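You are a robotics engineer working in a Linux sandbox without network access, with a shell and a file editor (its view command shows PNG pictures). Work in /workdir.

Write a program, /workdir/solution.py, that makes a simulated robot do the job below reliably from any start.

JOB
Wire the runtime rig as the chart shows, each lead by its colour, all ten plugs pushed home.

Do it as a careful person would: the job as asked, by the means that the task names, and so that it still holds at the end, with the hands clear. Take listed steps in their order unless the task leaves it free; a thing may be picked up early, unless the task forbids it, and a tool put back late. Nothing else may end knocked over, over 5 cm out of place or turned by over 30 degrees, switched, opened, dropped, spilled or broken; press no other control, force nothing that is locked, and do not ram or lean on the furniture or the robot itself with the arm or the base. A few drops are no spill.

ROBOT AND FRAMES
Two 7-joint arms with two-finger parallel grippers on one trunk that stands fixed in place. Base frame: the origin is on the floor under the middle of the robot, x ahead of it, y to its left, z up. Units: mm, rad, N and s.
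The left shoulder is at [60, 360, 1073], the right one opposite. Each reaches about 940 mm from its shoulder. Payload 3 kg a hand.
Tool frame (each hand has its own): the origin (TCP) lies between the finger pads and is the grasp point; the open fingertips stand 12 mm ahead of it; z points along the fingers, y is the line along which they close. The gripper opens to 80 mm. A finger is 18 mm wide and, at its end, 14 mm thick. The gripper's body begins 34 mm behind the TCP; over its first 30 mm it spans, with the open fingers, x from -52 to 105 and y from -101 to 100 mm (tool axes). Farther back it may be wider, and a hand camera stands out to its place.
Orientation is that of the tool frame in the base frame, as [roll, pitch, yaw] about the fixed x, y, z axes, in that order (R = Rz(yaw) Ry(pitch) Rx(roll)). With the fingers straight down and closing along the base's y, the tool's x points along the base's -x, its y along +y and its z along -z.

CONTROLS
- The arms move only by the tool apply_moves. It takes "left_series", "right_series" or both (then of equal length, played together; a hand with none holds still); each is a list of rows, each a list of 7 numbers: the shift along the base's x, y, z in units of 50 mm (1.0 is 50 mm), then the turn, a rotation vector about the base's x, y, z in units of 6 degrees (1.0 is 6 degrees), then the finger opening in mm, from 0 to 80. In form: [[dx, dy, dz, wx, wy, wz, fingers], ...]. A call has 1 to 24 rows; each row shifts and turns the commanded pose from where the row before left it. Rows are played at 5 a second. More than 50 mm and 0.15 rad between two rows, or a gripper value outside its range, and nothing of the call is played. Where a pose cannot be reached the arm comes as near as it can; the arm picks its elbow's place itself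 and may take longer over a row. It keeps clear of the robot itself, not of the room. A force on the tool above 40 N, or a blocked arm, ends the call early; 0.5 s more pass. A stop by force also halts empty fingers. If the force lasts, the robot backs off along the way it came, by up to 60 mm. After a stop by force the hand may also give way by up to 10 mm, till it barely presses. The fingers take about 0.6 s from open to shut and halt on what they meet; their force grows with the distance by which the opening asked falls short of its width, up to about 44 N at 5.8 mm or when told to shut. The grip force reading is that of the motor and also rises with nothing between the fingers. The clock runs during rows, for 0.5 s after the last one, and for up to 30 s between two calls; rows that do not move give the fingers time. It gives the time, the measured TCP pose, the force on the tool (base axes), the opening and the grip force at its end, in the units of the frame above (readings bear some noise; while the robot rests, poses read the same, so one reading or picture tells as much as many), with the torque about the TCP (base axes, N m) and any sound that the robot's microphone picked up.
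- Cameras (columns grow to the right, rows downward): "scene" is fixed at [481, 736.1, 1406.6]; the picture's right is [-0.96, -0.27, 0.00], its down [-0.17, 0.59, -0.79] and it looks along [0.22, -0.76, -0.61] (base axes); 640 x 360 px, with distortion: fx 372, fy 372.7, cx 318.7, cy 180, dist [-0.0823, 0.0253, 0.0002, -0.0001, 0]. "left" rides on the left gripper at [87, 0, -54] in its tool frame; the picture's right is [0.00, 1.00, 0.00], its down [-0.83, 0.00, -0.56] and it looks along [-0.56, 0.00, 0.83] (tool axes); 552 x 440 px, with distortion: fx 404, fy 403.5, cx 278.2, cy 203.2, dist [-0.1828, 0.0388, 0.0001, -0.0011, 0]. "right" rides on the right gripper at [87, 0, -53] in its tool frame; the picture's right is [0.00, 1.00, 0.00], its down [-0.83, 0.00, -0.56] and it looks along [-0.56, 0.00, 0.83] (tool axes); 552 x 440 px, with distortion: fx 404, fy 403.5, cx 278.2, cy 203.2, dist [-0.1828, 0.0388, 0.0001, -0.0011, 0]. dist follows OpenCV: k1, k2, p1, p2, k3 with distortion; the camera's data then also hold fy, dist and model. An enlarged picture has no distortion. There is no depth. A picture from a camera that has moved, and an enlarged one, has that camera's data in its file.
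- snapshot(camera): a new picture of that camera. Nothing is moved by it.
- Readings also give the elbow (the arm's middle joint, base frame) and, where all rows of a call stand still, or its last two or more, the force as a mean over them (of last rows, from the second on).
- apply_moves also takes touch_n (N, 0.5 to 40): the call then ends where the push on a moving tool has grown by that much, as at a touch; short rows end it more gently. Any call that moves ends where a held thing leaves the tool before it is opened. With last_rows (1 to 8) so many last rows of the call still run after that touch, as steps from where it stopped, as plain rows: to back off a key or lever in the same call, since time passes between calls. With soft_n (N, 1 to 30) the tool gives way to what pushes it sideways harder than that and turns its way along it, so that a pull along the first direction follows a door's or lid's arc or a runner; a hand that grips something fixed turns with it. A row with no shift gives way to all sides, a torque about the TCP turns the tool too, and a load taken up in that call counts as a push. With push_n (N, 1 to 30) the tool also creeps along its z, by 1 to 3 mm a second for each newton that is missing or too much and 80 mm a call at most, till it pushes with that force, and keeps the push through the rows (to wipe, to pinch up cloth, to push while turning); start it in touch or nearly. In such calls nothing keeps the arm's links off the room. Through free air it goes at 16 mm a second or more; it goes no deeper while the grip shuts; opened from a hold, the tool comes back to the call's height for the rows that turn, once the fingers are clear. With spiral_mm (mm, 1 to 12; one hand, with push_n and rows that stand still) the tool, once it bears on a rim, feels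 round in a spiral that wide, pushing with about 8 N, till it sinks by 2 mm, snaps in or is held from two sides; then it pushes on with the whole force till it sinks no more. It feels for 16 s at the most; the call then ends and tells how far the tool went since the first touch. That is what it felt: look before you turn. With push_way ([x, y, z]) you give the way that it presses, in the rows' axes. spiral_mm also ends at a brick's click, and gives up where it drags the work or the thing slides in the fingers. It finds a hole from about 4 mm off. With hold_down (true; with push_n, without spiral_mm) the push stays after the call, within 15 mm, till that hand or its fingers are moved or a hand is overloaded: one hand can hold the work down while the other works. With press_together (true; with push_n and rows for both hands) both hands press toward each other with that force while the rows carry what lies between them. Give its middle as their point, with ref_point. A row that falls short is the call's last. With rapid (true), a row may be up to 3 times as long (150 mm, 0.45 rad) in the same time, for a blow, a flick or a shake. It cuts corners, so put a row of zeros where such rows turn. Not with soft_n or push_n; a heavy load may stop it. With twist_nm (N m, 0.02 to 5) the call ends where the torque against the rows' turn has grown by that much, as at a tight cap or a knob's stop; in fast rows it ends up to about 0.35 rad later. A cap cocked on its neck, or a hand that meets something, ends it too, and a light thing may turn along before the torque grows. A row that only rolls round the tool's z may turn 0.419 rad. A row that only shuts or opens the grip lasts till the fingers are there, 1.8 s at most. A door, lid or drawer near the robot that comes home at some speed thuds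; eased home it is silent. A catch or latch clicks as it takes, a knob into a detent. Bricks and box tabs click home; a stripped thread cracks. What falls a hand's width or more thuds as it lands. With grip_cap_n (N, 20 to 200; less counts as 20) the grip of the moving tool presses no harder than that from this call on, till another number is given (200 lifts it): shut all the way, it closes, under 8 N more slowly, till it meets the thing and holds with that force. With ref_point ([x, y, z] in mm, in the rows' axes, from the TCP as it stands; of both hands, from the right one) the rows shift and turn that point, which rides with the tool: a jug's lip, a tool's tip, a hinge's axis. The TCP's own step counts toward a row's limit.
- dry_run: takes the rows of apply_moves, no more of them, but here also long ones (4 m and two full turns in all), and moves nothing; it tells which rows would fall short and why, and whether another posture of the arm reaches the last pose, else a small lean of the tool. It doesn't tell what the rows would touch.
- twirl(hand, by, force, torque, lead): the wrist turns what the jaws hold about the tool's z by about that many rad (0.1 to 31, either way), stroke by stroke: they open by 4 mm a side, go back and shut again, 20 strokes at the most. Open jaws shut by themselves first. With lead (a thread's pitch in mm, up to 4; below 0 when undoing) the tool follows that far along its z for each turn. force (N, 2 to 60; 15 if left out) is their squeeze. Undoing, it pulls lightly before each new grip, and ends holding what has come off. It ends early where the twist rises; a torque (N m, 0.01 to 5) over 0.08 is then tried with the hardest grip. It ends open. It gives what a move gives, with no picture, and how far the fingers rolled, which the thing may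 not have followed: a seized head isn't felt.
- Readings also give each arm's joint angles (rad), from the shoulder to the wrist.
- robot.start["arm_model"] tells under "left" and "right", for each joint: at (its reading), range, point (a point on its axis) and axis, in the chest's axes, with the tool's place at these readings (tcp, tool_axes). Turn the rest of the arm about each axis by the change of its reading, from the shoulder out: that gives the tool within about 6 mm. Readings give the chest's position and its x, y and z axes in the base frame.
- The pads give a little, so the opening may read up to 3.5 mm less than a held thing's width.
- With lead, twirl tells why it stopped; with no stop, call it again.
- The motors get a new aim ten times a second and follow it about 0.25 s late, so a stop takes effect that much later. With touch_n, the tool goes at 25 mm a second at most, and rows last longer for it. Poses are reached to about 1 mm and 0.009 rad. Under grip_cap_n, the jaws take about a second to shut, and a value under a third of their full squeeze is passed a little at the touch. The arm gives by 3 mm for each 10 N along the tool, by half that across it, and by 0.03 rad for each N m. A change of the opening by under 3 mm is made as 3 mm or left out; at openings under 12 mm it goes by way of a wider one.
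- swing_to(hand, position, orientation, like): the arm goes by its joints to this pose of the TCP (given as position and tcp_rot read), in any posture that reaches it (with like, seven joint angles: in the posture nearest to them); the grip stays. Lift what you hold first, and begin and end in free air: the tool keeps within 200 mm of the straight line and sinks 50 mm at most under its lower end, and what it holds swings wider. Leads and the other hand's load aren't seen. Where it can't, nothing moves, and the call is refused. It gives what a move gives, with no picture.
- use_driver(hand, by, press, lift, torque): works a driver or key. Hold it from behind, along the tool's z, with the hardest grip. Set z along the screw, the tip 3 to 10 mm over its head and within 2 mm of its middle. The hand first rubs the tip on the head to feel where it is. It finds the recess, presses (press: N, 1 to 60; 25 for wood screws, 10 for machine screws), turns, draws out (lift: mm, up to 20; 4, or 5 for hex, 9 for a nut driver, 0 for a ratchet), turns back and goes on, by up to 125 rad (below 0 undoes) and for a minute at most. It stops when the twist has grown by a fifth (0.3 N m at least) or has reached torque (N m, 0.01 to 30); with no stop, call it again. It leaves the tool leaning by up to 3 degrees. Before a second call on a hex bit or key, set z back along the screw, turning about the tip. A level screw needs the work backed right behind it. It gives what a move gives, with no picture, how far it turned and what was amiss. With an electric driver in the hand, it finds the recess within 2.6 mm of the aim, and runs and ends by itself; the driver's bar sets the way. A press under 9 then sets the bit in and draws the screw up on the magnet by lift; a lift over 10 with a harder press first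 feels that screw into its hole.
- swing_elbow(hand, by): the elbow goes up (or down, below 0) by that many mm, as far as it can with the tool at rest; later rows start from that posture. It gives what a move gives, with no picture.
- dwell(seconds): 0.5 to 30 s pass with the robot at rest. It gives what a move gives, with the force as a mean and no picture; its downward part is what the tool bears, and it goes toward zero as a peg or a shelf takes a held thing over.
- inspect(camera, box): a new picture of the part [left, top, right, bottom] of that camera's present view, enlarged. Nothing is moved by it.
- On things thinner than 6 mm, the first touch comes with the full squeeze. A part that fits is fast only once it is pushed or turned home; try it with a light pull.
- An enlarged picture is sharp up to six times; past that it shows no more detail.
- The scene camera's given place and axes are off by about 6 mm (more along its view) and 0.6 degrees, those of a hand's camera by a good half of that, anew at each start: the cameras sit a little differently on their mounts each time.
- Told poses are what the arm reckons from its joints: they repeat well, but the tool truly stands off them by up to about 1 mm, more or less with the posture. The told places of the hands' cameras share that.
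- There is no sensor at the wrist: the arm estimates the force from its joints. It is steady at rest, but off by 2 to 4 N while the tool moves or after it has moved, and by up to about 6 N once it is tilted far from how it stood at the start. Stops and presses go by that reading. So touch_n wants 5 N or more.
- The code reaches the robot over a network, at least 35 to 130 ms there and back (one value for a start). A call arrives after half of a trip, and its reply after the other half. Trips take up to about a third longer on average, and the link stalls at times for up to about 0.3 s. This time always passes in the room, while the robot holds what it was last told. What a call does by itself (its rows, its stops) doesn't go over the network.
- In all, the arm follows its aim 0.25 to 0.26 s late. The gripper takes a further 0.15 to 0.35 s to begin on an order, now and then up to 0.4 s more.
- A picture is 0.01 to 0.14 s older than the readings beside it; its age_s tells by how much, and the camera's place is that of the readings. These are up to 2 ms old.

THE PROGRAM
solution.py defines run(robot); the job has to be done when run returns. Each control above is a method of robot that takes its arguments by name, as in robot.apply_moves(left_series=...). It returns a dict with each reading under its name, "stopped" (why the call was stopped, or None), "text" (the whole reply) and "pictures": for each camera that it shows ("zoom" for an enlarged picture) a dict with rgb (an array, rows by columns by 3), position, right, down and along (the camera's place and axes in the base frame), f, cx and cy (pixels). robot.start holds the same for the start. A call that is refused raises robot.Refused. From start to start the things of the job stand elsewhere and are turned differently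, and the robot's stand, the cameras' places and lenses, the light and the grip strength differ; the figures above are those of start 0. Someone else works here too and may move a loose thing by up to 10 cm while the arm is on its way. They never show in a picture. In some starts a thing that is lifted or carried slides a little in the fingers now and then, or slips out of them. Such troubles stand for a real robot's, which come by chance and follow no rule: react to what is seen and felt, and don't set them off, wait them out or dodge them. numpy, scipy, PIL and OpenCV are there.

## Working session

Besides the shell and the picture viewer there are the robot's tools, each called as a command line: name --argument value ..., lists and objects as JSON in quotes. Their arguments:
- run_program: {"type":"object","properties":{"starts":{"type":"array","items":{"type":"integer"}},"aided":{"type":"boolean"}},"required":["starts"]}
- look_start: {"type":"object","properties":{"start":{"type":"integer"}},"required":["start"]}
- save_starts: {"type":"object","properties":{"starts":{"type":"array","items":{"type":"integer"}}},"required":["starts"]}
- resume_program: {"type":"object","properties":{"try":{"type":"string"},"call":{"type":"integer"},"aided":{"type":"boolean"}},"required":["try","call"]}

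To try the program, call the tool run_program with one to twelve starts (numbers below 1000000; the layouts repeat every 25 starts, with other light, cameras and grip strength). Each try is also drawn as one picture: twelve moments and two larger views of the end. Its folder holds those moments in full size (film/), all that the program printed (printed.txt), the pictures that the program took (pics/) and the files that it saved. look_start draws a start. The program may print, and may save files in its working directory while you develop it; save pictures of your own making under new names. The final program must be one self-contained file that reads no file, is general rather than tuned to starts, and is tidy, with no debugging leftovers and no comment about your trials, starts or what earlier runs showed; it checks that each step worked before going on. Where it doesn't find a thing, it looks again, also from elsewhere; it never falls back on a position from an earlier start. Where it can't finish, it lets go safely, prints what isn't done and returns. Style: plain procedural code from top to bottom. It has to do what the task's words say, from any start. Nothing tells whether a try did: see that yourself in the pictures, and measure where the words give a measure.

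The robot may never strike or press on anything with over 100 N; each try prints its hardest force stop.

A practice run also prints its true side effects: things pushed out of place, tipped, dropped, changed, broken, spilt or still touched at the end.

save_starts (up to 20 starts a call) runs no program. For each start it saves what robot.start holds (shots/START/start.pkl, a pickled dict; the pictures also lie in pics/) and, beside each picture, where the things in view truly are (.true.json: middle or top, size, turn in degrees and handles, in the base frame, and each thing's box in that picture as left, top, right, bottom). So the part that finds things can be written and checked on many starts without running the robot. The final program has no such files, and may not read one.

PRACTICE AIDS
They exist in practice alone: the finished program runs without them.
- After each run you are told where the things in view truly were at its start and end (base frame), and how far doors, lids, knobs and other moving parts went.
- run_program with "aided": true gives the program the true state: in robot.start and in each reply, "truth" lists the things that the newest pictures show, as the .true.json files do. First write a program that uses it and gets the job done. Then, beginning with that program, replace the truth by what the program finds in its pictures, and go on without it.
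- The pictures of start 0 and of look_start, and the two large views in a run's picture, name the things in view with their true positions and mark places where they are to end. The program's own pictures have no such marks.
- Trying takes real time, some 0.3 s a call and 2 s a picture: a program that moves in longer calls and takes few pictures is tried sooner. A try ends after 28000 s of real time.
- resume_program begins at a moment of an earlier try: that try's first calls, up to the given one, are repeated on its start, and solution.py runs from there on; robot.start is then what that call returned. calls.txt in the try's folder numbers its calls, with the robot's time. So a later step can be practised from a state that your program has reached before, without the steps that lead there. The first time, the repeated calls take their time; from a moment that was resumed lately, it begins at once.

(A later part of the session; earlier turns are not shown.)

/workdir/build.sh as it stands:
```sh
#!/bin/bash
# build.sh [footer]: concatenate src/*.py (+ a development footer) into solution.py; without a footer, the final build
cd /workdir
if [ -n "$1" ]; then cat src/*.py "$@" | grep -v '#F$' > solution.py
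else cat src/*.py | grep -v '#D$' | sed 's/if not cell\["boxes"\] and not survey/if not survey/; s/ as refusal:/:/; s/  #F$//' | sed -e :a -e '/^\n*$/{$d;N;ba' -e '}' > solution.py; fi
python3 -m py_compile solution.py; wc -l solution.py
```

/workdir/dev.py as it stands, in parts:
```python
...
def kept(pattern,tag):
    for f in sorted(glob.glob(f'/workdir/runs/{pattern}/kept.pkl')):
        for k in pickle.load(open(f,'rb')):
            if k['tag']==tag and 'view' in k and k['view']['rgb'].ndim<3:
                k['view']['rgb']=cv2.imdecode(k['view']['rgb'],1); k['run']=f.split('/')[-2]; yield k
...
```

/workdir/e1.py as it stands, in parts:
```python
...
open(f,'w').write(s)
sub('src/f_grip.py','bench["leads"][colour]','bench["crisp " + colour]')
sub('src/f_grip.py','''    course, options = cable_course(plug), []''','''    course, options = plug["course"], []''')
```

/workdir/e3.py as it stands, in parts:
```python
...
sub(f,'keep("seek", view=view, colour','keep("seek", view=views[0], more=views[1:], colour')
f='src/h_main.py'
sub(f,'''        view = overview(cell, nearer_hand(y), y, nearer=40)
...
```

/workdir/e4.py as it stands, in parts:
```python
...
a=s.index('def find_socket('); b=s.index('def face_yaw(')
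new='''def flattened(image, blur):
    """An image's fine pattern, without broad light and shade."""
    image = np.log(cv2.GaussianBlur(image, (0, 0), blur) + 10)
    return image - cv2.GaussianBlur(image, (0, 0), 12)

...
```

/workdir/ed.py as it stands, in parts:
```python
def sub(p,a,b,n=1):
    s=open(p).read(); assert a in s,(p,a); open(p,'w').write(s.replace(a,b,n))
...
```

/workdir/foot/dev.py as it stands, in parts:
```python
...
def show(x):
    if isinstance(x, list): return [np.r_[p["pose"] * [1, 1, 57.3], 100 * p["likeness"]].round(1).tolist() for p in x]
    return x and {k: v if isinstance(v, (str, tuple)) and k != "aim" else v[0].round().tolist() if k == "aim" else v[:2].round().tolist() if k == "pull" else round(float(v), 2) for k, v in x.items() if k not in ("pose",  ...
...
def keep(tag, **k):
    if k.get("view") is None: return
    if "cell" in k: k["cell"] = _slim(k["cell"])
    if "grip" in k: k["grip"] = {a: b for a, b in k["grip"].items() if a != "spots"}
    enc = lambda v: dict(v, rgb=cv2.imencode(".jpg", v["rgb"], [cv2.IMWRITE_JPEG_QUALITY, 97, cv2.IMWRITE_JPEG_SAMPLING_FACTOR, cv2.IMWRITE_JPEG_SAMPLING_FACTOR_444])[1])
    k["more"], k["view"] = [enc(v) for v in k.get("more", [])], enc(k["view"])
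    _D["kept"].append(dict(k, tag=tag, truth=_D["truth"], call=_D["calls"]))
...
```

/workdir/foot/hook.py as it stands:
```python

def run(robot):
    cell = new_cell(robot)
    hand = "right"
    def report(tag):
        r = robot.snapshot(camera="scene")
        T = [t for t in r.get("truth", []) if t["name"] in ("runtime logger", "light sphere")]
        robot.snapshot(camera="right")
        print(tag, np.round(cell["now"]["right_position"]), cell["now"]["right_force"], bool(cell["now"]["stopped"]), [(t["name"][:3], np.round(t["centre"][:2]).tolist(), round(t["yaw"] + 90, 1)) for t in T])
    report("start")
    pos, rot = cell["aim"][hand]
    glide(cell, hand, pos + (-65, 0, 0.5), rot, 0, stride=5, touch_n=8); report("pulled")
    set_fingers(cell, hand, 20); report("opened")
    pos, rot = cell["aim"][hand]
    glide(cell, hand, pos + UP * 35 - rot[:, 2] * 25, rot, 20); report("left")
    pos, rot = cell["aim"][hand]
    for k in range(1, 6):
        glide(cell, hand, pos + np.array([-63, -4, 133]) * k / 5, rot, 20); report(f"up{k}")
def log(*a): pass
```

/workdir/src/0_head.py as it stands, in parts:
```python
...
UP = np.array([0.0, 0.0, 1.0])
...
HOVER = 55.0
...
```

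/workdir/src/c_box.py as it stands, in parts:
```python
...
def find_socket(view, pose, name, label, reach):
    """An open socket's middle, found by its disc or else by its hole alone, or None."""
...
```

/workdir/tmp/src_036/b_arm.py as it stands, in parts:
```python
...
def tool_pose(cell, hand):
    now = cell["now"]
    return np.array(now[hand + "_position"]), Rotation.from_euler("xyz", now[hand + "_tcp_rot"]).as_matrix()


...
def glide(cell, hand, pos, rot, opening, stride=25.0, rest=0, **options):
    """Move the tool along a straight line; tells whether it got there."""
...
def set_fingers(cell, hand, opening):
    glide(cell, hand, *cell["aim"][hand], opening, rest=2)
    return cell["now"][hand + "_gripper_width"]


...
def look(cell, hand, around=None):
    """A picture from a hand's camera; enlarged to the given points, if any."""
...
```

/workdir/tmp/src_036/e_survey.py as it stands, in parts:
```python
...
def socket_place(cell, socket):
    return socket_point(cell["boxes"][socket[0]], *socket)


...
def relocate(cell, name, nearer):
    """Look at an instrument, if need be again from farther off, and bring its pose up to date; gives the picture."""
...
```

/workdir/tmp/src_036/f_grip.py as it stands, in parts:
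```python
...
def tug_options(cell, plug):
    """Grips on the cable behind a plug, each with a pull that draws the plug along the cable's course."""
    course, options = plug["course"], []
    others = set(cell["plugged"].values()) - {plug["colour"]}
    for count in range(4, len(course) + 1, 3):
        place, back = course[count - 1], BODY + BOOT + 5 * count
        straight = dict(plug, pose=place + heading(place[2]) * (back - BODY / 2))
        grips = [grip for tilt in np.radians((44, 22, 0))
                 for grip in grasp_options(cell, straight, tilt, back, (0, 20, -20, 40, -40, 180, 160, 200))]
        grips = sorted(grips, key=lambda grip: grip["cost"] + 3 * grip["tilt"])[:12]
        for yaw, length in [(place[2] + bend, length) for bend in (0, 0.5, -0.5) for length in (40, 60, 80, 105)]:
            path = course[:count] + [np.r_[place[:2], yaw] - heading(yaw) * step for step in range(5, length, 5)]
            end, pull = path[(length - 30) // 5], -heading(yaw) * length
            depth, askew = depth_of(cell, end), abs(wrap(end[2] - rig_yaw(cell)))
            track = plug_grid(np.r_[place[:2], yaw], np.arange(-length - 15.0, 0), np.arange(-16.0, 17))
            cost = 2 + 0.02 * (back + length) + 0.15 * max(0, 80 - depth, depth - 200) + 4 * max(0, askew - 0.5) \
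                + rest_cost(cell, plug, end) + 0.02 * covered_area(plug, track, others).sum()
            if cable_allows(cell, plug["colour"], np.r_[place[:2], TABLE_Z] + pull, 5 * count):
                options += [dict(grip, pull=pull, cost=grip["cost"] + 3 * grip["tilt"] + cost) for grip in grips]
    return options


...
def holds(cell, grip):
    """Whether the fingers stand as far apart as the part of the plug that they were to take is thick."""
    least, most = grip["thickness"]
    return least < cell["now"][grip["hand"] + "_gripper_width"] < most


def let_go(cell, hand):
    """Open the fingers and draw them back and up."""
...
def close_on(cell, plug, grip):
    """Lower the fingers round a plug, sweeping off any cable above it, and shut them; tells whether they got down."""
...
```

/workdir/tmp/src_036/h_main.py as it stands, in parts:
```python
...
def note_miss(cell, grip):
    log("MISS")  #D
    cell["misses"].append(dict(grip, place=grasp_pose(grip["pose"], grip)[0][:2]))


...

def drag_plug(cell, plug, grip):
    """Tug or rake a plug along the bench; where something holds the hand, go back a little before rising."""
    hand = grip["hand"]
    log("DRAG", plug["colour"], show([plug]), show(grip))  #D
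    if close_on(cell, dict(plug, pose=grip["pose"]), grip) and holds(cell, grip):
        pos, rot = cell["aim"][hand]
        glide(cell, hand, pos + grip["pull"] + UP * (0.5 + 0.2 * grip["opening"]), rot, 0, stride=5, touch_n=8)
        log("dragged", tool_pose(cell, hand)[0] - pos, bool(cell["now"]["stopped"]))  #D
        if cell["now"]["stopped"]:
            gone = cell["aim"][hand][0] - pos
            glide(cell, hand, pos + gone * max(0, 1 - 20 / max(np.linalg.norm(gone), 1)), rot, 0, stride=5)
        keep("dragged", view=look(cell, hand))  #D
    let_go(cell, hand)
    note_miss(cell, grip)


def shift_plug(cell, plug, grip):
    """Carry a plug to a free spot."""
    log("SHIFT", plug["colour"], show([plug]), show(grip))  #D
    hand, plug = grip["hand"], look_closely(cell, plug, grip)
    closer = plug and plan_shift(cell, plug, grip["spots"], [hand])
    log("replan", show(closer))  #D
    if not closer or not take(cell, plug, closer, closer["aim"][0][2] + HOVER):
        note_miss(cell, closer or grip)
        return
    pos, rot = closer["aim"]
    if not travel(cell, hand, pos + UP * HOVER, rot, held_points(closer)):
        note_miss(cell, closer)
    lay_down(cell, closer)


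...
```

resume_program --try "036_start301" --call 492 --aided true

```text
start 301: the program ran to its end; ended at 669 s after 26 calls; force stops 0; side effects: none; picture: runs/037_start301/film.png
truly, at the start (base frame, mm): black lead middle [526.0, -21.0, 745.0]; black plug middle [616.0, 37.0, 746.0], turned -76.0 degrees; black plug middle [627.0, -30.0, 746.0], turned -74.0 degrees; red lead middle [526.0, 179.0, 743.0]; red plug middle [628.0, 197.0, 746.0], turned -98.0 degrees; red plug middle [619.0, 132.0, 746.0], turned -98.0 degrees; yellow lead middle [540.0, -101.0, 744.0]; yellow plug middle [638.0, -107.0, 746.0], turned -112.0 degrees; yellow plug middle [619.0, -168.0, 746.0], turned -113.0 degrees; green lead middle [527.0, -385.0, 743.0]; green plug middle [630.0, -386.0, 746.0], turned -110.0 degrees; green plug middle [608.0, -448.0, 746.0], turned -110.0 degrees; white lead middle [563.0, -214.0, 743.0]; white plug middle [665.0, -224.0, 746.0], turned -114.0 degrees; white plug middle [638.0, -284.0, 746.0], turned -114.0 degrees; runtime logger middle [774.0, -385.0, 795.0], turned -88.0 degrees
truly, at the end (base frame, mm): black lead middle [669.0, 29.0, 772.0]; black plug middle [715.0, 160.0, 782.0], turned -85.0 degrees; black plug middle [729.0, -34.0, 782.0], turned -90.0 degrees; red lead middle [630.0, 57.0, 761.0]; red plug middle [719.0, 104.0, 782.0], turned -86.0 degrees; red plug middle [729.0, 20.0, 782.0], turned -90.0 degrees; yellow lead middle [678.0, -104.0, 779.0]; yellow plug middle [726.0, -87.0, 782.0], turned -91.0 degrees; yellow plug middle [723.0, -165.0, 781.0], turned -89.0 degrees; green lead middle [613.0, -327.0, 758.0]; green plug middle [670.0, -402.0, 746.0], turned -153.0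 degrees; green plug middle [701.0, -346.0, 782.0], turned -98.0 degrees; white lead middle [618.0, -338.0, 774.0]; white plug middle [727.0, -272.0, 782.0], turned -90.0 degrees; white plug middle [693.0, -401.0, 782.0], turned -97.0 degrees; runtime logger middle [770.0, -383.0, 795.0], turned -98.0 degrees
start [ 682. -381.  763.] [1.6, 1.2, 0.1] False [('run', [801.0, -383.0], 0.0)]
pulled [ 617. -381.  763.] [3.3, 0.3, -1.4] False [('run', [801.0, -383.0], 0.0)]
opened [ 617. -381.  763.] [2.9, 0.5, -1.4] False [('run', [801.0, -383.0], 0.0)]
left [ 604. -381.  818.] [5.3, 0.1, -1.9] False [('run', [801.0, -383.0], 0.0)]
up1 [ 594. -381.  844.] [10.3, 1.5, -5.5] False [('run', [796.0, -383.0], -3.0)]
up2 [ 578. -382.  872.] [2.7, 0.1, -1.0] False [('run', [770.0, -383.0], -8.0)]
up3 [ 566. -384.  899.] [2.2, -1.4, -2.1] False [('run', [770.0, -383.0], -8.0)]
up4 [ 553. -385.  925.] [1.9, -1.1, -0.8] False [('run', [770.0, -383.0], -8.0)]
up5 [ 540. -385.  952.] [2.1, 0.8, -1.4] False [('run', [770.0, -383.0], -8.0)]
```

```bash
cd /workdir && ls runs/037_start301/pics | grep png | tr '\n' ' '; python3 - <<'EOF'
import cv2,glob,numpy as np
R=sorted(glob.glob('runs/037_start301/pics/*_right.png'))[-9:][1:7]; S=sorted(glob.glob('runs/037_start301/pics/*_scene.png'))[-9:][1:7]
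ims=[cv2.resize(cv2.imread(f),(496,396)) for f in R]
cv2.imwrite('tmp/a.png',np.vstack([np.hstack(ims[:3]),np.hstack(ims[3:])]))
EOF
```

```text
543_scene.png 544_right.png 546_scene.png 547_right.png 549_scene.png 550_right.png 552_scene.png 553_right.png 555_scene.png 556_right.png 558_scene.png 559_right.png 561_scene.png 562_right.png 564_scene.png 565_right.png 567_scene.png 568_right.png 
```

View /workdir/tmp/a.png

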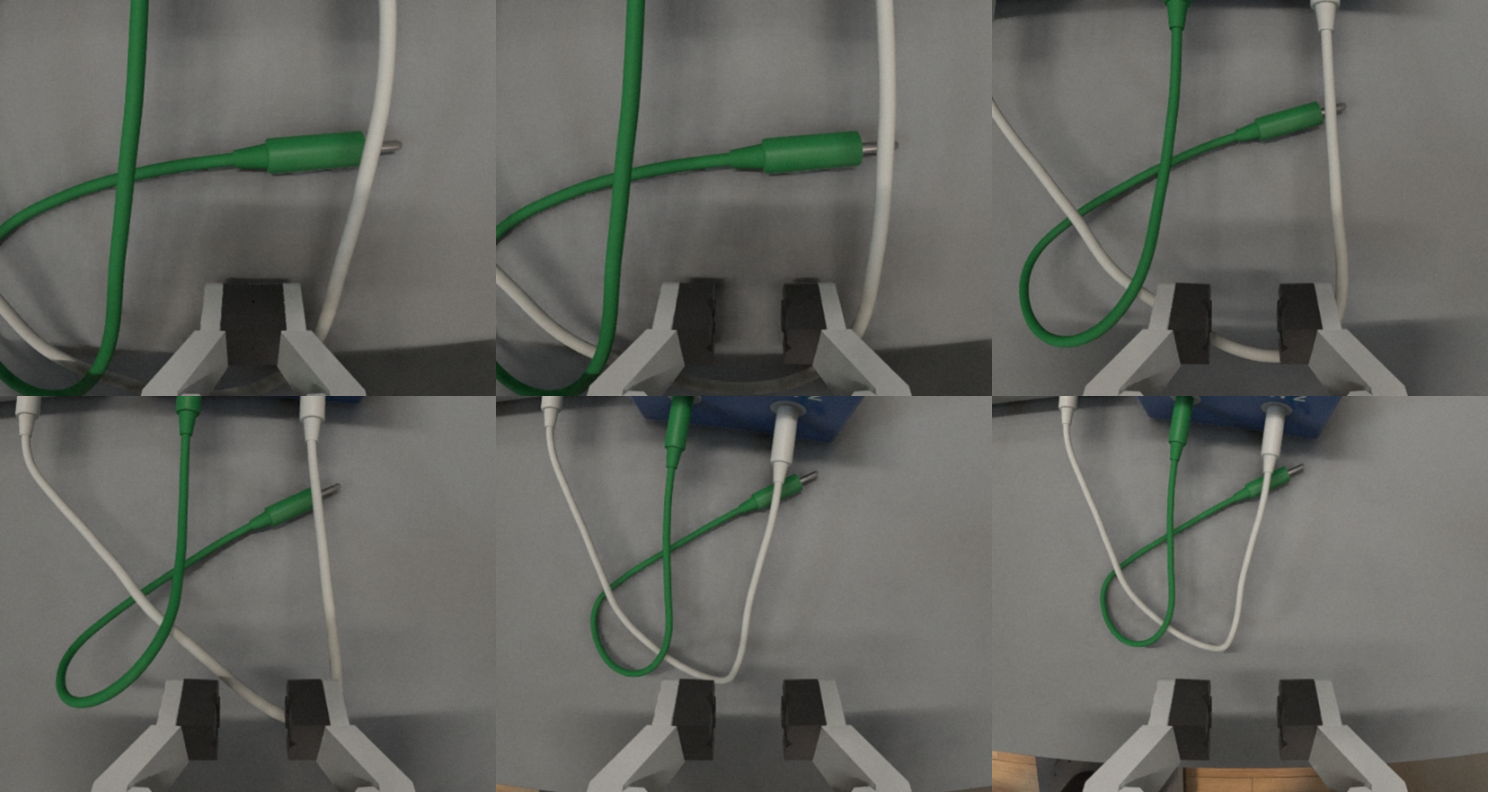

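```bash
cd /workdir && cat src/a_kin.py | sed -n 1,30p; cat > e5.py <<'EOF'
from ed import *
s=open('src/h_main.py').read()
a=s.index('def drag_plug('); b=s.index('def shift_plug(')
new='''def leave_drag(cell, grip, start):
    """Leave a drag by way of its start: a lead that is taut round the fingers would stay on them as they rise."""
    hand, rot, opening = grip["hand"], cell["aim"][grip["hand"]][1], min(grip["opening"], 14)
    if cell["now"]["stopped"]:
        glide(cell, hand, toward(cell["aim"][hand][0], start, 20), rot, 0, stride=5)
    set_fingers(cell, hand, opening)
    slack = toward(cell["aim"][hand][0], start, 28)
    glide(cell, hand, slack + UP * 14, rot, opening, stride=8)
    glide(cell, hand, slack + UP * HOVER, rot, opening, stride=12)


def drag_plug(cell, plug, grip):
    """Tug or rake a plug along the bench, and see whether a lead has drawn an instrument along."""
    hand = grip["hand"]
    log("DRAG", plug["colour"], show([plug]), show(grip))  #D
    note_miss(cell, grip)
    if not close_on(cell, dict(plug, pose=grip["pose"]), grip) or not holds(cell, grip):
        let_go(cell, hand)
        return
    pos, rot = cell["aim"][hand]
    glide(cell, hand, pos + grip["pull"] + UP * (0.5 + 0.2 * grip["opening"]), rot, 0, stride=5, touch_n=8)
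    log("dragged", tool_pose(cell, hand)[0] - pos, bool(cell["now"]["stopped"]))  #D
    keep("dragged", view=robot_look(cell, hand))  #D
    leave_drag(cell, grip, pos)
    for name, pose in list(cell["boxes"].items()):
        if abs(pose[1] - pos[1]) < 170 and any(socket[0] == name for socket in cell["plugged"]):
            relocate(cell, name, 60)
            log("AFTER DRAG", name, (cell["boxes"][name] - pose) * [1, 1, 57.3])  #D


'''.replace('robot_look','look')
open('src/h_main.py','w').write(s[:a]+new+s[b:])
sub('src/f_grip.py','''options += [dict(grip, pull=pull, cost=grip["cost"] + 3 * grip["tilt"] + cost) for grip in grips]''',
'''options += [dict(grip, pull=pull, thickness=(-1, 5), cost=grip["cost"] + 3 * grip["tilt"] + cost)
                            for grip in grips]''')
EOF
python3 e5.py; grep -n "DRAG\|MISS\|dragged" ev.py
```

```text
# ---------------------------------------------------------------- geometry and arm postures

def turn(axis, angle):
    x, y, z = axis
    k = np.array([[0, -z, y], [z, 0, -x], [-y, x, 0]])
    return np.eye(3) + np.sin(angle) * k + (1 - np.cos(angle)) * k @ k


def heading(yaw):
    return np.array([np.cos(yaw), np.sin(yaw), 0.0])


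def wrap(angle):
    return (angle + np.pi) % (2 * np.pi) - np.pi


def grip_axes(yaw, tilt=TILT, roll=0.0):
    """Tool axes with the fingers leaning forward by tilt and the camera on the far side."""
    return turn(UP, yaw) @ turn([1, 0, 0], roll) @ turn([0, 1, 0], -tilt) @ np.diag([1.0, -1.0, -1.0])


def arm_chain(cell, hand, q):
    """Tool position and axes, and the joints' points and axes, at the joint angles q."""
    model = cell["arms"][hand]
    rot, shift = np.eye(3), cell["chest"].copy()
    points, axes = np.zeros((7, 3)), np.zeros((7, 3))
    for i in range(7):
        points[i] = rot @ model["point"][i] + shift
        axes[i] = rot @ model["axis"][i]
        rot = rot @ turn(model["axis"][i], q[i] - model["at"][i])
8:        m=re.search(r'\] (SHIFT|DRAG|PULL) (\w+)',l)
22:        elif 'MISS' in l and 'MISSING' not in l:
```

```bash
cd /workdir && cat > e6.py <<'EOF'
from ed import *
s=open('src/h_main.py').read()
a=s.index('def drag_plug('); b=s.index('def shift_plug(')
new='''def drag_plug(cell, plug, grip):
    """Tug or rake a plug along the bench, and see whether a lead has drawn an instrument along."""
    hand = grip["hand"]
    log("DRAG", plug["colour"], show([plug]), show(grip))  #D
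    if close_on(cell, dict(plug, pose=grip["pose"]), grip) and holds(cell, grip):
        pos, rot = cell["aim"][hand]
        glide(cell, hand, pos + grip["pull"] + UP * (0.5 + 0.2 * grip["opening"]), rot, 0, stride=5, touch_n=8)
        log("dragged", tool_pose(cell, hand)[0] - pos, bool(cell["now"]["stopped"]))  #D
        keep("dragged", view=look(cell, hand))  #D
        leave_drag(cell, grip, pos)
        log("left drag", cell["now"][hand + "_force"])  #D
        for name, pose in list(cell["boxes"].items()):
            if abs(pose[1] - pos[1]) < 170 and any(socket[0] == name for socket in cell["plugged"]):
                relocate(cell, name, 60)
                log("AFTER DRAG", name, (cell["boxes"][name] - pose) * [1, 1, 57.3])  #D
    else:
        let_go(cell, hand)
    note_miss(cell, grip)


'''
open('src/h_main.py','w').write(s[:a]+new+s[b:])
sub('src/a_kin.py','''def grip_axes(''','''def toward(start, goal, length):
    """The point that far from start on the way to goal, or goal if that is nearer."""
    return start + (goal - start) * min(1, length / max(np.linalg.norm(goal - start), 1))


def grip_axes(''')
s=open('foot/hook.py').read()
a=s.index('    set_fingers(cell, hand, 20)'); b=s.index('    pos, rot = cell["aim"][hand]\n    for k')
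s=s[:a]+'    leave_drag(cell, dict(hand=hand, opening=0), pos); report("left")\n'+s[b:]
open('foot/hook.py','w').write(s.replace('np.array([-63, -4, 133]) * k / 5, rot, 20','np.array([-100, -4, 133]) * k / 5, rot, 0'))
EOF
python3 e6.py; ./build.sh foot/hook.py
```

```text
1920 solution.py
```

resume_program --try "036_start301" --call 492 --aided true

```text
start 301: the program ran to its end; ended at 670 s after 25 calls; force stops 0; side effects: none; picture: runs/038_start301/film.png
truly, at the start (base frame, mm): black lead middle [526.0, -21.0, 745.0]; black plug middle [616.0, 37.0, 746.0], turned -76.0 degrees; black plug middle [627.0, -30.0, 746.0], turned -74.0 degrees; red lead middle [526.0, 179.0, 743.0]; red plug middle [628.0, 197.0, 746.0], turned -98.0 degrees; red plug middle [619.0, 132.0, 746.0], turned -98.0 degrees; yellow lead middle [540.0, -101.0, 744.0]; yellow plug middle [638.0, -107.0, 746.0], turned -112.0 degrees; yellow plug middle [619.0, -168.0, 746.0], turned -113.0 degrees; green lead middle [527.0, -385.0, 743.0]; green plug middle [630.0, -386.0, 746.0], turned -110.0 degrees; green plug middle [608.0, -448.0, 746.0], turned -110.0 degrees; white lead middle [563.0, -214.0, 743.0]; white plug middle [665.0, -224.0, 746.0], turned -114.0 degrees; white plug middle [638.0, -284.0, 746.0], turned -114.0 degrees; runtime logger middle [774.0, -385.0, 795.0], turned -88.0 degrees
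truly, at the end (base frame, mm): black lead middle [669.0, 29.0, 772.0]; black plug middle [715.0, 160.0, 782.0], turned -85.0 degrees; black plug middle [729.0, -34.0, 782.0], turned -90.0 degrees; red lead middle [630.0, 57.0, 761.0]; red plug middle [719.0, 104.0, 782.0], turned -86.0 degrees; red plug middle [729.0, 20.0, 782.0], turned -90.0 degrees; yellow lead middle [678.0, -103.0, 779.0]; yellow plug middle [726.0, -87.0, 782.0], turned -91.0 degrees; yellow plug middle [724.0, -162.0, 781.0], turned -90.0 degrees; green lead middle [637.0, -327.0, 757.0]; green plug middle [667.0, -402.0, 746.0], turned -175.0 degrees; green plug middle [728.0, -355.0, 782.0], turned -90.0 degrees; white lead middle [636.0, -341.0, 766.0]; white plug middle [727.0, -270.0, 782.0], turned -90.0 degrees; white plug middle [727.0, -411.0, 782.0], turned -90.0 degrees; scrap tray middle [585.0, 525.0, 773.0], turned -90.0 degrees
start [ 682. -381.  763.] [1.6, 1.2, 0.1] False [('run', [801.0, -383.0], 0.0)]
pulled [ 617. -381.  763.] [3.3, 0.3, -1.4] False [('run', [801.0, -383.0], 0.0)]
left [ 645. -381.  817.] [2.3, 1.2, -1.1] False [('run', [801.0, -383.0], 0.0)]
up1 [ 624. -382.  844.] [1.9, 0.0, -0.2] False [('run', [801.0, -383.0], 0.0)]
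up2 [ 605. -383.  870.] [2.1, 0.9, -0.5] False [('run', [801.0, -383.0], 0.0)]
up3 [ 585. -384.  896.] [3.2, 1.4, -0.5] False [('run', [801.0, -383.0], 0.0)]
up4 [ 565. -384.  924.] [2.5, -0.4, -1.0] False [('run', [801.0, -383.0], 0.0)]
up5 [ 545. -385.  950.] [2.9, -0.3, -2.4] False []
```

```bash
cd /workdir && python3 - <<'EOF'
from dev import *
n=m=0
for pat in ('036_start310','032_start263','032_start270','028_start232','030_start237','030_start245'):
    for k in kept(pat,'socket'):
        p=find_socket(k['view'],k['cell']['boxes'][k['socket'][0]],*k['socket'],18); n+=1
        if p is None: print('none',k['run'],k['call'],k['socket'], socket_place(k['cell'],k['socket']))
print(n)
EOF
grep -A3 "^\[44[6-9]\]" runs/032_start270/log.txt | cut -c1-160 | head; ./build.sh foot/dev.py; rm -rf tmp/src_039; cp -r src tmp/src_039
```

```text
none 032_start270 448 ('sphere', 'LUX') [ 740.89 -167.52  782.  ]
78
[448] foreign 0.0 []
[449] shoulder [ 20.6 -0.6 -10.3] true []
[449] socket ('sphere', 'LUX') None [ 740.9 -167.5  -0.1] [] force [0.2, -3.0, -0.2]
[453] MISS
[453] -- checkpoint
[457] seek green -350 [[631.8, -348.8, -31.4, 88.4], [666.6, -185.9, 16.2, 76.0]] true []
1956 solution.py
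```

run_program --starts '[326,327,329,331,332,333,335,336,338,339,341,345]'

```text
start 326: the program ran to its end; ended at 831 s after 623 calls; force stops 0; side effects: none; picture: runs/039_start326/film.png
truly, at the start (base frame, mm): black lead middle [526.0, -21.0, 745.0]; black plug middle [616.0, 37.0, 746.0], turned -76.0 degrees; black plug middle [627.0, -30.0, 746.0], turned -74.0 degrees; red lead middle [526.0, 179.0, 743.0]; red plug middle [628.0, 197.0, 746.0], turned -98.0 degrees; red plug middle [619.0, 132.0, 746.0], turned -98.0 degrees; yellow lead middle [540.0, -101.0, 744.0]; yellow plug middle [638.0, -107.0, 746.0], turned -112.0 degrees; yellow plug middle [619.0, -168.0, 746.0], turned -113.0 degrees; green lead middle [527.0, -385.0, 743.0]; green plug middle [630.0, -386.0, 746.0], turned -110.0 degrees; green plug middle [608.0, -448.0, 746.0], turned -110.0 degrees; white lead middle [563.0, -214.0, 743.0]; white plug middle [665.0, -224.0, 746.0], turned -114.0 degrees; white plug middle [638.0, -284.0, 746.0], turned -114.0 degrees; bench supply middle [814.0, 140.0, 795.0], turned -86.0 degrees
truly, at the end (base frame, mm): black lead middle [641.0, 46.0, 768.0]; black plug middle [715.0, 160.0, 782.0], turned -85.0 degrees; black plug middle [729.0, -33.0, 782.0], turned -90.0 degrees; red lead middle [630.0, 57.0, 760.0]; red plug middle [719.0, 104.0, 782.0], turned -86.0 degrees; red plug middle [728.0, 20.0, 782.0], turned -90.0 degrees; yellow lead middle [693.0, -67.0, 777.0]; yellow plug middle [725.0, -88.0, 782.0], turned 95.0 degrees; yellow plug middle [723.0, -162.0, 782.0], turned -93.0 degrees; green lead middle [639.0, -299.0, 763.0]; green plug middle [726.0, -217.0, 782.0], turned -90.0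 degrees; green plug middle [727.0, -355.0, 782.0], turned -90.0 degrees; white lead middle [643.0, -324.0, 761.0]; white plug middle [726.0, -271.0, 782.0], turned -90.0 degrees; white plug middle [727.0, -411.0, 782.0], turned -91.0 degrees; fume fan middle [850.0, 430.0, 845.0], turned 180.0 degrees

start 327: the program ran to its end; ended at 775 s after 614 calls; force stops 0; side effects: none; picture: runs/039_start327/film.png
truly, at the start (base frame, mm): black lead middle [634.0, 113.0, 745.0]; black plug middle [732.0, 156.0, 746.0], turned -86.0 degrees; black plug middle [731.0, 90.0, 746.0], turned -83.0 degrees; red lead middle [526.0, 191.0, 742.0]; red plug middle [618.0, 240.0, 746.0], turned -81.0 degrees; red plug middle [628.0, 175.0, 746.0], turned -81.0 degrees; yellow lead middle [573.0, 54.0, 744.0]; yellow plug middle [670.0, 32.0, 747.0], turned -124.0 degrees; yellow plug middle [644.0, -16.0, 746.0], turned -115.0 degrees; green lead middle [600.0, -235.0, 743.0]; green plug middle [699.0, -207.0, 746.0], turned -93.0 degrees; green plug middle [695.0, -273.0, 746.0], turned -93.0 degrees; white lead middle [585.0, -119.0, 743.0]; white plug middle [686.0, -103.0, 746.0], turned -100.0 degrees; white plug middle [675.0, -168.0, 746.0], turned -100.0 degrees; runtime logger middle [850.0, -232.0, 795.0], turned -90.0 degrees
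truly, at the end (base frame, mm): black lead middle [681.0, 200.0, 768.0]; black plug middle [757.0, 303.0, 782.0], turned -80.0 degrees; black plug middle [779.0, 118.0, 782.0], turned -90.0 degrees; red lead middle [677.0, 199.0, 763.0]; red plug middle [766.0, 248.0, 782.0], turned -81.0 degrees; red plug middle [779.0, 172.0, 782.0], turned -90.0 degrees; yellow lead middle [682.0, 29.0, 761.0]; yellow plug middle [775.0, 63.0, 781.0], turned -90.0 degrees; yellow plug middle [774.0, -13.0, 782.0], turned -90.0 degrees; green lead middle [687.0, -139.0, 762.0]; green plug middle [777.0, -67.0, 782.0], turned -90.0 degrees; green plug middle [777.0, -204.0, 782.0], turned -90.0 degrees; white lead middle [696.0, -174.0, 764.0]; white plug middle [776.0, -121.0, 782.0], turned -90.0 degrees; white plug middle [777.0, -260.0, 782.0], turned -90.0 degrees; bench supply middle [858.0, 290.0, 795.0], turned -81.0 degrees

start 329: the program ran to its end; ended at 1153 s after 852 calls; force stops 1, the hardest at 40 N; side effects: none; picture: runs/039_start329/film.png
truly, at the start (base frame, mm): black lead middle [613.0, 57.0, 743.0]; black plug middle [703.0, 109.0, 746.0], turned -78.0 degrees; black plug middle [716.0, 45.0, 746.0], turned -78.0 degrees; red lead middle [632.0, 227.0, 743.0]; red plug middle [733.0, 252.0, 746.0], turned -94.0 degrees; red plug middle [727.0, 186.0, 746.0], turned -94.0 degrees; yellow lead middle [588.0, -103.0, 743.0]; yellow plug middle [676.0, -54.0, 746.0], turned -80.0 degrees; yellow plug middle [688.0, -119.0, 746.0], turned -80.0 degrees; green lead middle [555.0, -311.0, 743.0]; green plug middle [657.0, -323.0, 746.0], turned -115.0 degrees; green plug middle [629.0, -383.0, 746.0], turned -115.0 degrees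; white lead middle [644.0, -259.0, 743.0]; white plug middle [738.0, -217.0, 746.0], turned -84.0 degrees; white plug middle [744.0, -283.0, 746.0], turned -84.0 degrees; driver box middle [824.0, 21.0, 788.0], turned -89.0 degrees
truly, at the end (base frame, mm): black lead middle [693.0, 115.0, 767.0]; black plug middle [778.0, 210.0, 782.0], turned -89.0 degrees; black plug middle [779.0, 22.0, 782.0], turned -90.0 degrees; red lead middle [682.0, 115.0, 763.0]; red plug middle [777.0, 155.0, 782.0], turned -90.0 degrees; red plug middle [778.0, 76.0, 782.0], turned -90.0 degrees; yellow lead middle [682.0, -70.0, 763.0]; yellow plug middle [775.0, -31.0, 782.0], turned -91.0 degrees; yellow plug middle [775.0, -112.0, 781.0], turned -91.0 degrees; green lead middle [720.0, -236.0, 782.0]; green plug middle [777.0, -166.0, 782.0], turned -91.0 degrees; green plug middle [778.0, -304.0, 782.0], turned -90.0 degrees; white lead middle [687.0, -289.0, 764.0]; white plug middle [777.0, -220.0, 782.0], turned -90.0 degrees; white plug middle [777.0, -360.0, 782.0], turned -90.0 degrees; fume fan middle [900.0, 480.0, 845.0], turned 180.0 degrees

start 331: the program ran to its end; ended at 1038 s after 742 calls; force stops 0; side effects: none; picture: runs/039_start331/film.png
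truly, at the start (base frame, mm): black lead middle [611.0, 108.0, 743.0]; black plug middle [714.0, 121.0, 746.0], turned -102.0 degrees; black plug middle [701.0, 56.0, 746.0], turned -102.0 degrees; red lead middle [572.0, 195.0, 744.0]; red plug middle [674.0, 175.0, 746.0], turned -120.0 degrees; red plug middle [640.0, 116.0, 747.0], turned -120.0 degrees; yellow lead middle [557.0, -43.0, 744.0]; yellow plug middle [647.0, 5.0, 746.0], turned -78.0 degrees; yellow plug middle [655.0, -53.0, 746.0], turned -78.0 degrees; green lead middle [578.0, -308.0, 743.0]; green plug middle [653.0, -238.0, 746.0], turned -65.0 degrees; green plug middle [680.0, -298.0, 746.0], turned -65.0 degrees; white lead middle [630.0, -53.0, 743.0]; white plug middle [723.0, -11.0, 746.0], turned -85.0 degrees; white plug middle [729.0, -77.0, 746.0], turned -84.0 degrees; runtime logger middle [846.0, -287.0, 795.0], turned -90.0 degrees
truly, at the end (base frame, mm): black lead middle [694.0, 170.0, 770.0]; black plug middle [777.0, 261.0, 782.0], turned -90.0 degrees; black plug middle [777.0, 68.0, 782.0], turned -90.0 degrees; red lead middle [682.0, 164.0, 763.0]; red plug middle [777.0, 205.0, 782.0], turned -90.0 degrees; red plug middle [778.0, 122.0, 782.0], turned -90.0 degrees; yellow lead middle [681.0, -25.0, 767.0]; yellow plug middle [775.0, 14.0, 783.0], turned -90.0 degrees; yellow plug middle [774.0, -63.0, 782.0], turned -90.0 degrees; green lead middle [721.0, -162.0, 785.0]; green plug middle [777.0, -117.0, 782.0], turned 90.0 degrees; green plug middle [774.0, -262.0, 782.0], turned -89.0 degrees; white lead middle [686.0, -245.0, 766.0]; white plug middle [777.0, -171.0, 782.0], turned -90.0 degrees; white plug middle [776.0, -318.0, 782.0], turned -89.0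 degrees; fume fan middle [900.0, 530.0, 845.0], turned 180.0 degrees

start 332: the program ran to its end; ended at 978 s after 768 calls; force stops 0; side effects: none; picture: runs/039_start332/film.png
truly, at the start (base frame, mm): black lead middle [581.0, 145.0, 744.0]; black plug middle [669.0, 200.0, 746.0], turned -77.0 degrees; black plug middle [684.0, 135.0, 746.0], turned -76.0 degrees; red lead middle [593.0, 332.0, 743.0]; red plug middle [697.0, 341.0, 746.0], turned -103.0 degrees; red plug middle [681.0, 277.0, 746.0], turned -103.0 degrees; yellow lead middle [570.0, 80.0, 744.0]; yellow plug middle [669.0, 60.0, 746.0], turned -120.0 degrees; yellow plug middle [635.0, 3.0, 746.0], turned -121.0 degrees; green lead middle [524.0, -246.0, 742.0]; green plug middle [602.0, -178.0, 746.0], turned -68.0 degrees; green plug middle [627.0, -240.0, 746.0], turned -68.0 degrees; white lead middle [607.0, -89.0, 743.0]; white plug middle [707.0, -66.0, 746.0], turned -96.0 degrees; white plug middle [700.0, -132.0, 746.0], turned -96.0 degrees; runtime logger middle [850.0, -232.0, 795.0], turned -90.0 degrees
truly, at the end (base frame, mm): black lead middle [696.0, 205.0, 764.0]; black plug middle [778.0, 310.0, 782.0], turned -89.0 degrees; black plug middle [779.0, 118.0, 782.0], turned -90.0 degrees; red lead middle [683.0, 213.0, 761.0]; red plug middle [777.0, 255.0, 782.0], turned -90.0 degrees; red plug middle [778.0, 172.0, 782.0], turned -90.0 degrees; yellow lead middle [683.0, 83.0, 757.0]; yellow plug middle [668.0, 97.0, 747.0], turned -146.0 degrees; yellow plug middle [775.0, -13.0, 781.0], turned -92.0 degrees; green lead middle [685.0, -137.0, 766.0]; green plug middle [777.0, -68.0, 782.0], turned -90.0 degrees; green plug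 middle [777.0, -204.0, 782.0], turned -90.0 degrees; white lead middle [686.0, -191.0, 765.0]; white plug middle [777.0, -122.0, 782.0], turned -90.0 degrees; white plug middle [777.0, -260.0, 782.0], turned -90.0 degrees; alcohol bottle cap middle [825.0, 665.0, 894.0], turned -80.0 degrees
Not done: the yellow lead is not plugged into LED OUT on the driver.

start 333: the program ran to its end; ended at 1336 s after 998 calls; force stops 0; side effects: none; picture: runs/039_start333/film.png
truly, at the start (base frame, mm): black lead middle [471.0, 122.0, 743.0]; black plug middle [558.0, 178.0, 746.0], turned -76.0 degrees; black plug middle [574.0, 114.0, 746.0], turned -76.0 degrees; red lead middle [474.0, 304.0, 743.0]; red plug middle [578.0, 300.0, 746.0], turned -111.0 degrees; red plug middle [554.0, 238.0, 746.0], turned -111.0 degrees; yellow lead middle [514.0, 15.0, 743.0]; yellow plug middle [604.0, 61.0, 746.0], turned -82.0 degrees; yellow plug middle [613.0, -4.0, 746.0], turned -82.0 degrees; green lead middle [470.0, -251.0, 743.0]; green plug middle [543.0, -179.0, 746.0], turned -64.0 degrees; green plug middle [572.0, -239.0, 746.0], turned -64.0 degrees; white lead middle [408.0, 38.0, 741.0]; white plug middle [510.0, 27.0, 746.0], turned -116.0 degrees; white plug middle [482.0, -33.0, 746.0], turned -115.0 degrees; runtime logger middle [750.0, -232.0, 795.0], turned -90.0 degrees
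truly, at the end (base frame, mm): black lead middle [592.0, 215.0, 767.0]; black plug middle [677.0, 311.0, 782.0], turned -90.0 degrees; black plug middle [678.0, 121.0, 782.0], turned -90.0 degrees; red lead middle [582.0, 215.0, 763.0]; red plug middle [678.0, 255.0, 782.0], turned -90.0 degrees; red plug middle [678.0, 175.0, 782.0], turned -90.0 degrees; yellow lead middle [581.0, 33.0, 764.0]; yellow plug middle [674.0, 67.0, 782.0], turned -90.0 degrees; yellow plug middle [674.0, -3.0, 782.0], turned -94.0 degrees; green lead middle [589.0, -116.0, 763.0]; green plug middle [673.0, -56.0, 782.0], turned -95.0 degrees; green plug middle [677.0, -197.0, 782.0], turned -94.0 degrees; white lead middle [583.0, -162.0, 770.0]; white plug middle [669.0, -111.0, 782.0], turned -94.0 degrees; white plug middle [672.0, -253.0, 782.0], turned -94.0 degrees; bench supply middle [775.0, 283.0, 795.0], turned -90.0 degrees

start 335: the program ran to its end; ended at 674 s after 547 calls; force stops 0; side effects: none; picture: runs/039_start335/film.png
truly, at the start (base frame, mm): black lead middle [485.0, 182.0, 743.0]; black plug middle [589.0, 185.0, 746.0], turned -107.0 degrees; black plug middle [569.0, 122.0, 746.0], turned -107.0 degrees; red lead middle [489.0, 307.0, 743.0]; red plug middle [593.0, 301.0, 746.0], turned -112.0 degrees; red plug middle [568.0, 239.0, 746.0], turned -112.0 degrees; yellow lead middle [521.0, -8.0, 743.0]; yellow plug middle [613.0, 32.0, 746.0], turned -85.0 degrees; yellow plug middle [618.0, -33.0, 746.0], turned -85.0 degrees; green lead middle [518.0, -179.0, 743.0]; green plug middle [620.0, -192.0, 746.0], turned -116.0 degrees; green plug middle [591.0, -251.0, 746.0], turned -116.0 degrees; white lead middle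 [446.0, -102.0, 743.0]; white plug middle [540.0, -61.0, 746.0], turned -85.0 degrees; white plug middle [546.0, -126.0, 746.0], turned -87.0 degrees; runtime logger middle [750.0, -232.0, 795.0], turned -90.0 degrees
truly, at the end (base frame, mm): black lead middle [593.0, 214.0, 767.0]; black plug middle [677.0, 311.0, 782.0], turned -90.0 degrees; black plug middle [678.0, 119.0, 782.0], turned -90.0 degrees; red lead middle [582.0, 214.0, 762.0]; red plug middle [678.0, 255.0, 782.0], turned -90.0 degrees; red plug middle [678.0, 173.0, 782.0], turned -90.0 degrees; yellow lead middle [581.0, 26.0, 765.0]; yellow plug middle [674.0, 64.0, 782.0], turned -89.0 degrees; yellow plug middle [674.0, -13.0, 782.0], turned -90.0 degrees; green lead middle [585.0, -139.0, 766.0]; green plug middle [676.0, -67.0, 782.0], turned -90.0 degrees; green plug middle [677.0, -203.0, 782.0], turned -90.0 degrees; white lead middle [586.0, -189.0, 764.0]; white plug middle [676.0, -121.0, 782.0], turned -90.0 degrees; white plug middle [677.0, -259.0, 782.0], turned -91.0 degrees; alcohol bottle cap middle [725.0, 665.0, 894.0], turned -80.0 degrees

start 336: the program ran to its end; ended at 759 s after 603 calls; force stops 0; side effects: none; picture: runs/039_start336/film.png
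truly, at the start (base frame, mm): black lead middle [636.0, 125.0, 743.0]; black plug middle [735.0, 162.0, 746.0], turned -84.0 degrees; black plug middle [734.0, 99.0, 746.0], turned -87.0 degrees; red lead middle [559.0, 343.0, 743.0]; red plug middle [660.0, 320.0, 746.0], turned -121.0 degrees; red plug middle [626.0, 263.0, 746.0], turned -121.0 degrees; yellow lead middle [603.0, 49.0, 743.0]; yellow plug middle [700.0, 45.0, 746.0], turned -111.0 degrees; yellow plug middle [687.0, -9.0, 746.0], turned -109.0 degrees; green lead middle [534.0, -152.0, 743.0]; green plug middle [625.0, -104.0, 746.0], turned -81.0 degrees; green plug middle [636.0, -169.0, 746.0], turned -81.0 degrees; white lead middle [634.0, -100.0, 743.0]; white plug middle [732.0, -69.0, 746.0], turned -91.0 degrees; white plug middle [730.0, -135.0, 746.0], turned -91.0 degrees; bench supply middle [856.0, 279.0, 795.0], turned -90.0 degrees
truly, at the end (base frame, mm): black lead middle [683.0, 208.0, 769.0]; black plug middle [758.0, 307.0, 782.0], turned -90.0 degrees; black plug middle [777.0, 118.0, 782.0], turned -91.0 degrees; red lead middle [673.0, 205.0, 764.0]; red plug middle [759.0, 252.0, 782.0], turned -90.0 degrees; red plug middle [778.0, 172.0, 782.0], turned -90.0 degrees; yellow lead middle [682.0, 27.0, 763.0]; yellow plug middle [774.0, 64.0, 782.0], turned -90.0 degrees; yellow plug middle [775.0, -12.0, 782.0], turned -90.0 degrees; green lead middle [685.0, -135.0, 766.0]; green plug middle [776.0, -67.0, 782.0], turned -90.0 degrees; green plug middle [778.0, -204.0, 782.0], turned -90.0 degrees; white lead middle [686.0, -191.0, 764.0]; white plug middle [776.0, -121.0, 782.0], turned -90.0 degrees; white plug middle [778.0, -260.0, 782.0], turned -90.0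 degrees; bench supply middle [856.0, 279.0, 795.0], turned -90.0 degrees

start 338: the program ran to its end; ended at 624 s after 483 calls; force stops 0; side effects: none; picture: runs/039_start338/film.png
truly, at the start (base frame, mm): black lead middle [573.0, 101.0, 743.0]; black plug middle [672.0, 133.0, 746.0], turned -91.0 degrees; black plug middle [671.0, 67.0, 746.0], turned -91.0 degrees; red lead middle [504.0, 188.0, 743.0]; red plug middle [589.0, 248.0, 746.0], turned -74.0 degrees; red plug middle [608.0, 184.0, 746.0], turned -74.0 degrees; yellow lead middle [558.0, 6.0, 744.0]; yellow plug middle [657.0, 28.0, 746.0], turned -100.0 degrees; yellow plug middle [645.0, -37.0, 746.0], turned -100.0 degrees; green lead middle [547.0, -272.0, 743.0]; green plug middle [635.0, -219.0, 746.0], turned -78.0 degrees; green plug middle [649.0, -283.0, 746.0], turned -78.0 degrees; white lead middle [452.0, -19.0, 741.0]; white plug middle [554.0, -24.0, 746.0], turned -112.0 degrees; white plug middle [530.0, -86.0, 746.0], turned -112.0 degrees; runtime logger middle [800.0, -282.0, 795.0], turned -90.0 degrees
truly, at the end (base frame, mm): black lead middle [643.0, 163.0, 768.0]; black plug middle [727.0, 261.0, 782.0], turned -90.0 degrees; black plug middle [728.0, 68.0, 782.0], turned -91.0 degrees; red lead middle [632.0, 163.0, 764.0]; red plug middle [727.0, 205.0, 782.0], turned -90.0 degrees; red plug middle [729.0, 122.0, 782.0], turned -90.0 degrees; yellow lead middle [633.0, -30.0, 768.0]; yellow plug middle [725.0, 14.0, 782.0], turned -90.0 degrees; yellow plug middle [725.0, -63.0, 782.0], turned -91.0 degrees; green lead middle [640.0, -203.0, 766.0]; green plug middle [727.0, -117.0, 782.0], turned -89.0 degrees; green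 plug middle [726.0, -254.0, 782.0], turned -90.0 degrees; white lead middle [639.0, -225.0, 765.0]; white plug middle [728.0, -171.0, 782.0], turned -91.0 degrees; white plug middle [726.0, -310.0, 782.0], turned -91.0 degrees; fume fan middle [850.0, 530.0, 845.0], turned 180.0 degrees

start 339: the program ran to its end; ended at 946 s after 780 calls; force stops 0; side effects: none; picture: runs/039_start339/film.png
truly, at the start (base frame, mm): black lead middle [615.0, 164.0, 743.0]; black plug middle [707.0, 211.0, 746.0], turned -81.0 degrees; black plug middle [717.0, 146.0, 746.0], turned -81.0 degrees; red lead middle [604.0, 280.0, 743.0]; red plug middle [680.0, 351.0, 746.0], turned -65.0 degrees; red plug middle [708.0, 291.0, 746.0], turned -65.0 degrees; yellow lead middle [580.0, -23.0, 743.0]; yellow plug middle [646.0, 54.0, 746.0], turned -60.0 degrees; yellow plug middle [679.0, -4.0, 746.0], turned -60.0 degrees; green lead middle [608.0, -225.0, 743.0]; green plug middle [709.0, -236.0, 746.0], turned -115.0 degrees; green plug middle [683.0, -297.0, 746.0], turned -116.0 degrees; white lead middle [641.0, -193.0, 744.0]; white plug middle [696.0, -106.0, 746.0], turned -51.0 degrees; white plug middle [737.0, -157.0, 746.0], turned -51.0 degrees; runtime logger middle [850.0, -232.0, 795.0], turned -90.0 degrees
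truly, at the end (base frame, mm): black lead middle [680.0, 208.0, 768.0]; black plug middle [747.0, 315.0, 782.0], turned -87.0 degrees; black plug middle [778.0, 118.0, 782.0], turned -90.0 degrees; red lead middle [669.0, 204.0, 764.0]; red plug middle [749.0, 259.0, 782.0], turned -87.0 degrees; red plug middle [778.0, 171.0, 782.0], turned -90.0 degrees; yellow lead middle [682.0, 25.0, 765.0]; yellow plug middle [775.0, 63.0, 783.0], turned -89.0 degrees; yellow plug middle [775.0, -12.0, 781.0], turned -90.0 degrees; green lead middle [688.0, -142.0, 766.0]; green plug middle [777.0, -66.0, 782.0], turned -90.0 degrees; green plug middle [776.0, -203.0, 782.0], turned -90.0 degrees; white lead middle [689.0, -178.0, 762.0]; white plug middle [777.0, -120.0, 782.0], turned -90.0 degrees; white plug middle [777.0, -259.0, 782.0], turned -91.0 degrees; bench supply middle [846.0, 292.0, 795.0], turned -87.0 degrees

start 341: the program ran to its end; ended at 658 s after 524 calls; force stops 0; side effects: none; picture: runs/039_start341/film.png
truly, at the start (base frame, mm): black lead middle [582.0, 164.0, 743.0]; black plug middle [682.0, 192.0, 746.0], turned -93.0 degrees; black plug middle [679.0, 126.0, 746.0], turned -93.0 degrees; red lead middle [601.0, 337.0, 743.0]; red plug middle [705.0, 347.0, 746.0], turned -103.0 degrees; red plug middle [690.0, 283.0, 746.0], turned -103.0 degrees; yellow lead middle [564.0, 31.0, 744.0]; yellow plug middle [666.0, 49.0, 746.0], turned -98.0 degrees; yellow plug middle [651.0, -17.0, 747.0], turned -99.0 degrees; green lead middle [554.0, -197.0, 743.0]; green plug middle [652.0, -167.0, 746.0], turned -92.0 degrees; green plug middle [650.0, -233.0, 746.0], turned -92.0 degrees; white lead middle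 [641.0, -14.0, 743.0]; white plug middle [743.0, -7.0, 746.0], turned -106.0 degrees; white plug middle [726.0, -71.0, 746.0], turned -104.0 degrees; runtime logger middle [828.0, -234.0, 795.0], turned -95.0 degrees
truly, at the end (base frame, mm): black lead middle [682.0, 200.0, 766.0]; black plug middle [757.0, 307.0, 782.0], turned -73.0 degrees; black plug middle [779.0, 118.0, 782.0], turned -90.0 degrees; red lead middle [680.0, 202.0, 764.0]; red plug middle [773.0, 254.0, 782.0], turned -73.0 degrees; red plug middle [778.0, 172.0, 782.0], turned -90.0 degrees; yellow lead middle [682.0, 26.0, 764.0]; yellow plug middle [775.0, 64.0, 782.0], turned -90.0 degrees; yellow plug middle [776.0, -12.0, 782.0], turned -90.0 degrees; green lead middle [686.0, -138.0, 766.0]; green plug middle [777.0, -66.0, 782.0], turned -90.0 degrees; green plug middle [778.0, -207.0, 782.0], turned -90.0 degrees; white lead middle [687.0, -189.0, 763.0]; white plug middle [777.0, -120.0, 782.0], turned -90.0 degrees; white plug middle [776.0, -263.0, 782.0], turned -90.0 degrees; bench supply middle [859.0, 309.0, 795.0], turned -73.0 degrees

start 345: the program ran to its end; ended at 563 s after 471 calls; force stops 0; side effects: none; picture: runs/039_start345/film.png
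truly, at the start (base frame, mm): black lead middle [539.0, 126.0, 744.0]; black plug middle [639.0, 97.0, 746.0], turned -123.0 degrees; black plug middle [601.0, 43.0, 746.0], turned -125.0 degrees; red lead middle [532.0, 204.0, 744.0]; red plug middle [624.0, 253.0, 746.0], turned -81.0 degrees; red plug middle [634.0, 189.0, 746.0], turned -80.0 degrees; yellow lead middle [544.0, -72.0, 743.0]; yellow plug middle [643.0, -50.0, 746.0], turned -96.0 degrees; yellow plug middle [635.0, -115.0, 746.0], turned -96.0 degrees; green lead middle [531.0, -314.0, 743.0]; green plug middle [630.0, -284.0, 746.0], turned -92.0 degrees; green plug middle [627.0, -350.0, 746.0], turned -92.0 degrees; white lead middle [571.0, -184.0, 743.0]; white plug middle [667.0, -147.0, 746.0], turned -88.0 degrees; white plug middle [669.0, -213.0, 746.0], turned -88.0 degrees; runtime logger middle [800.0, -332.0, 795.0], turned -90.0 degrees
truly, at the end (base frame, mm): black lead middle [647.0, 122.0, 770.0]; black plug middle [730.0, 216.0, 782.0], turned -89.0 degrees; black plug middle [728.0, 18.0, 782.0], turned -90.0 degrees; red lead middle [633.0, 116.0, 764.0]; red plug middle [730.0, 160.0, 782.0], turned -90.0 degrees; red plug middle [728.0, 72.0, 782.0], turned -90.0 degrees; yellow lead middle [631.0, -73.0, 765.0]; yellow plug middle [725.0, -36.0, 782.0], turned -91.0 degrees; yellow plug middle [725.0, -113.0, 782.0], turned -91.0 degrees; green lead middle [635.0, -242.0, 766.0]; green plug middle [726.0, -167.0, 782.0], turned -90.0 degrees; green plug middle [727.0, -304.0, 782.0], turned -91.0 degrees; white lead middle [646.0, -264.0, 769.0]; white plug middle [727.0, -221.0, 782.0], turned -90.0 degrees; white plug middle [728.0, -360.0, 782.0], turned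 -91.0 degrees; fume fan middle [850.0, 480.0, 845.0], turned 180.0 degrees
```

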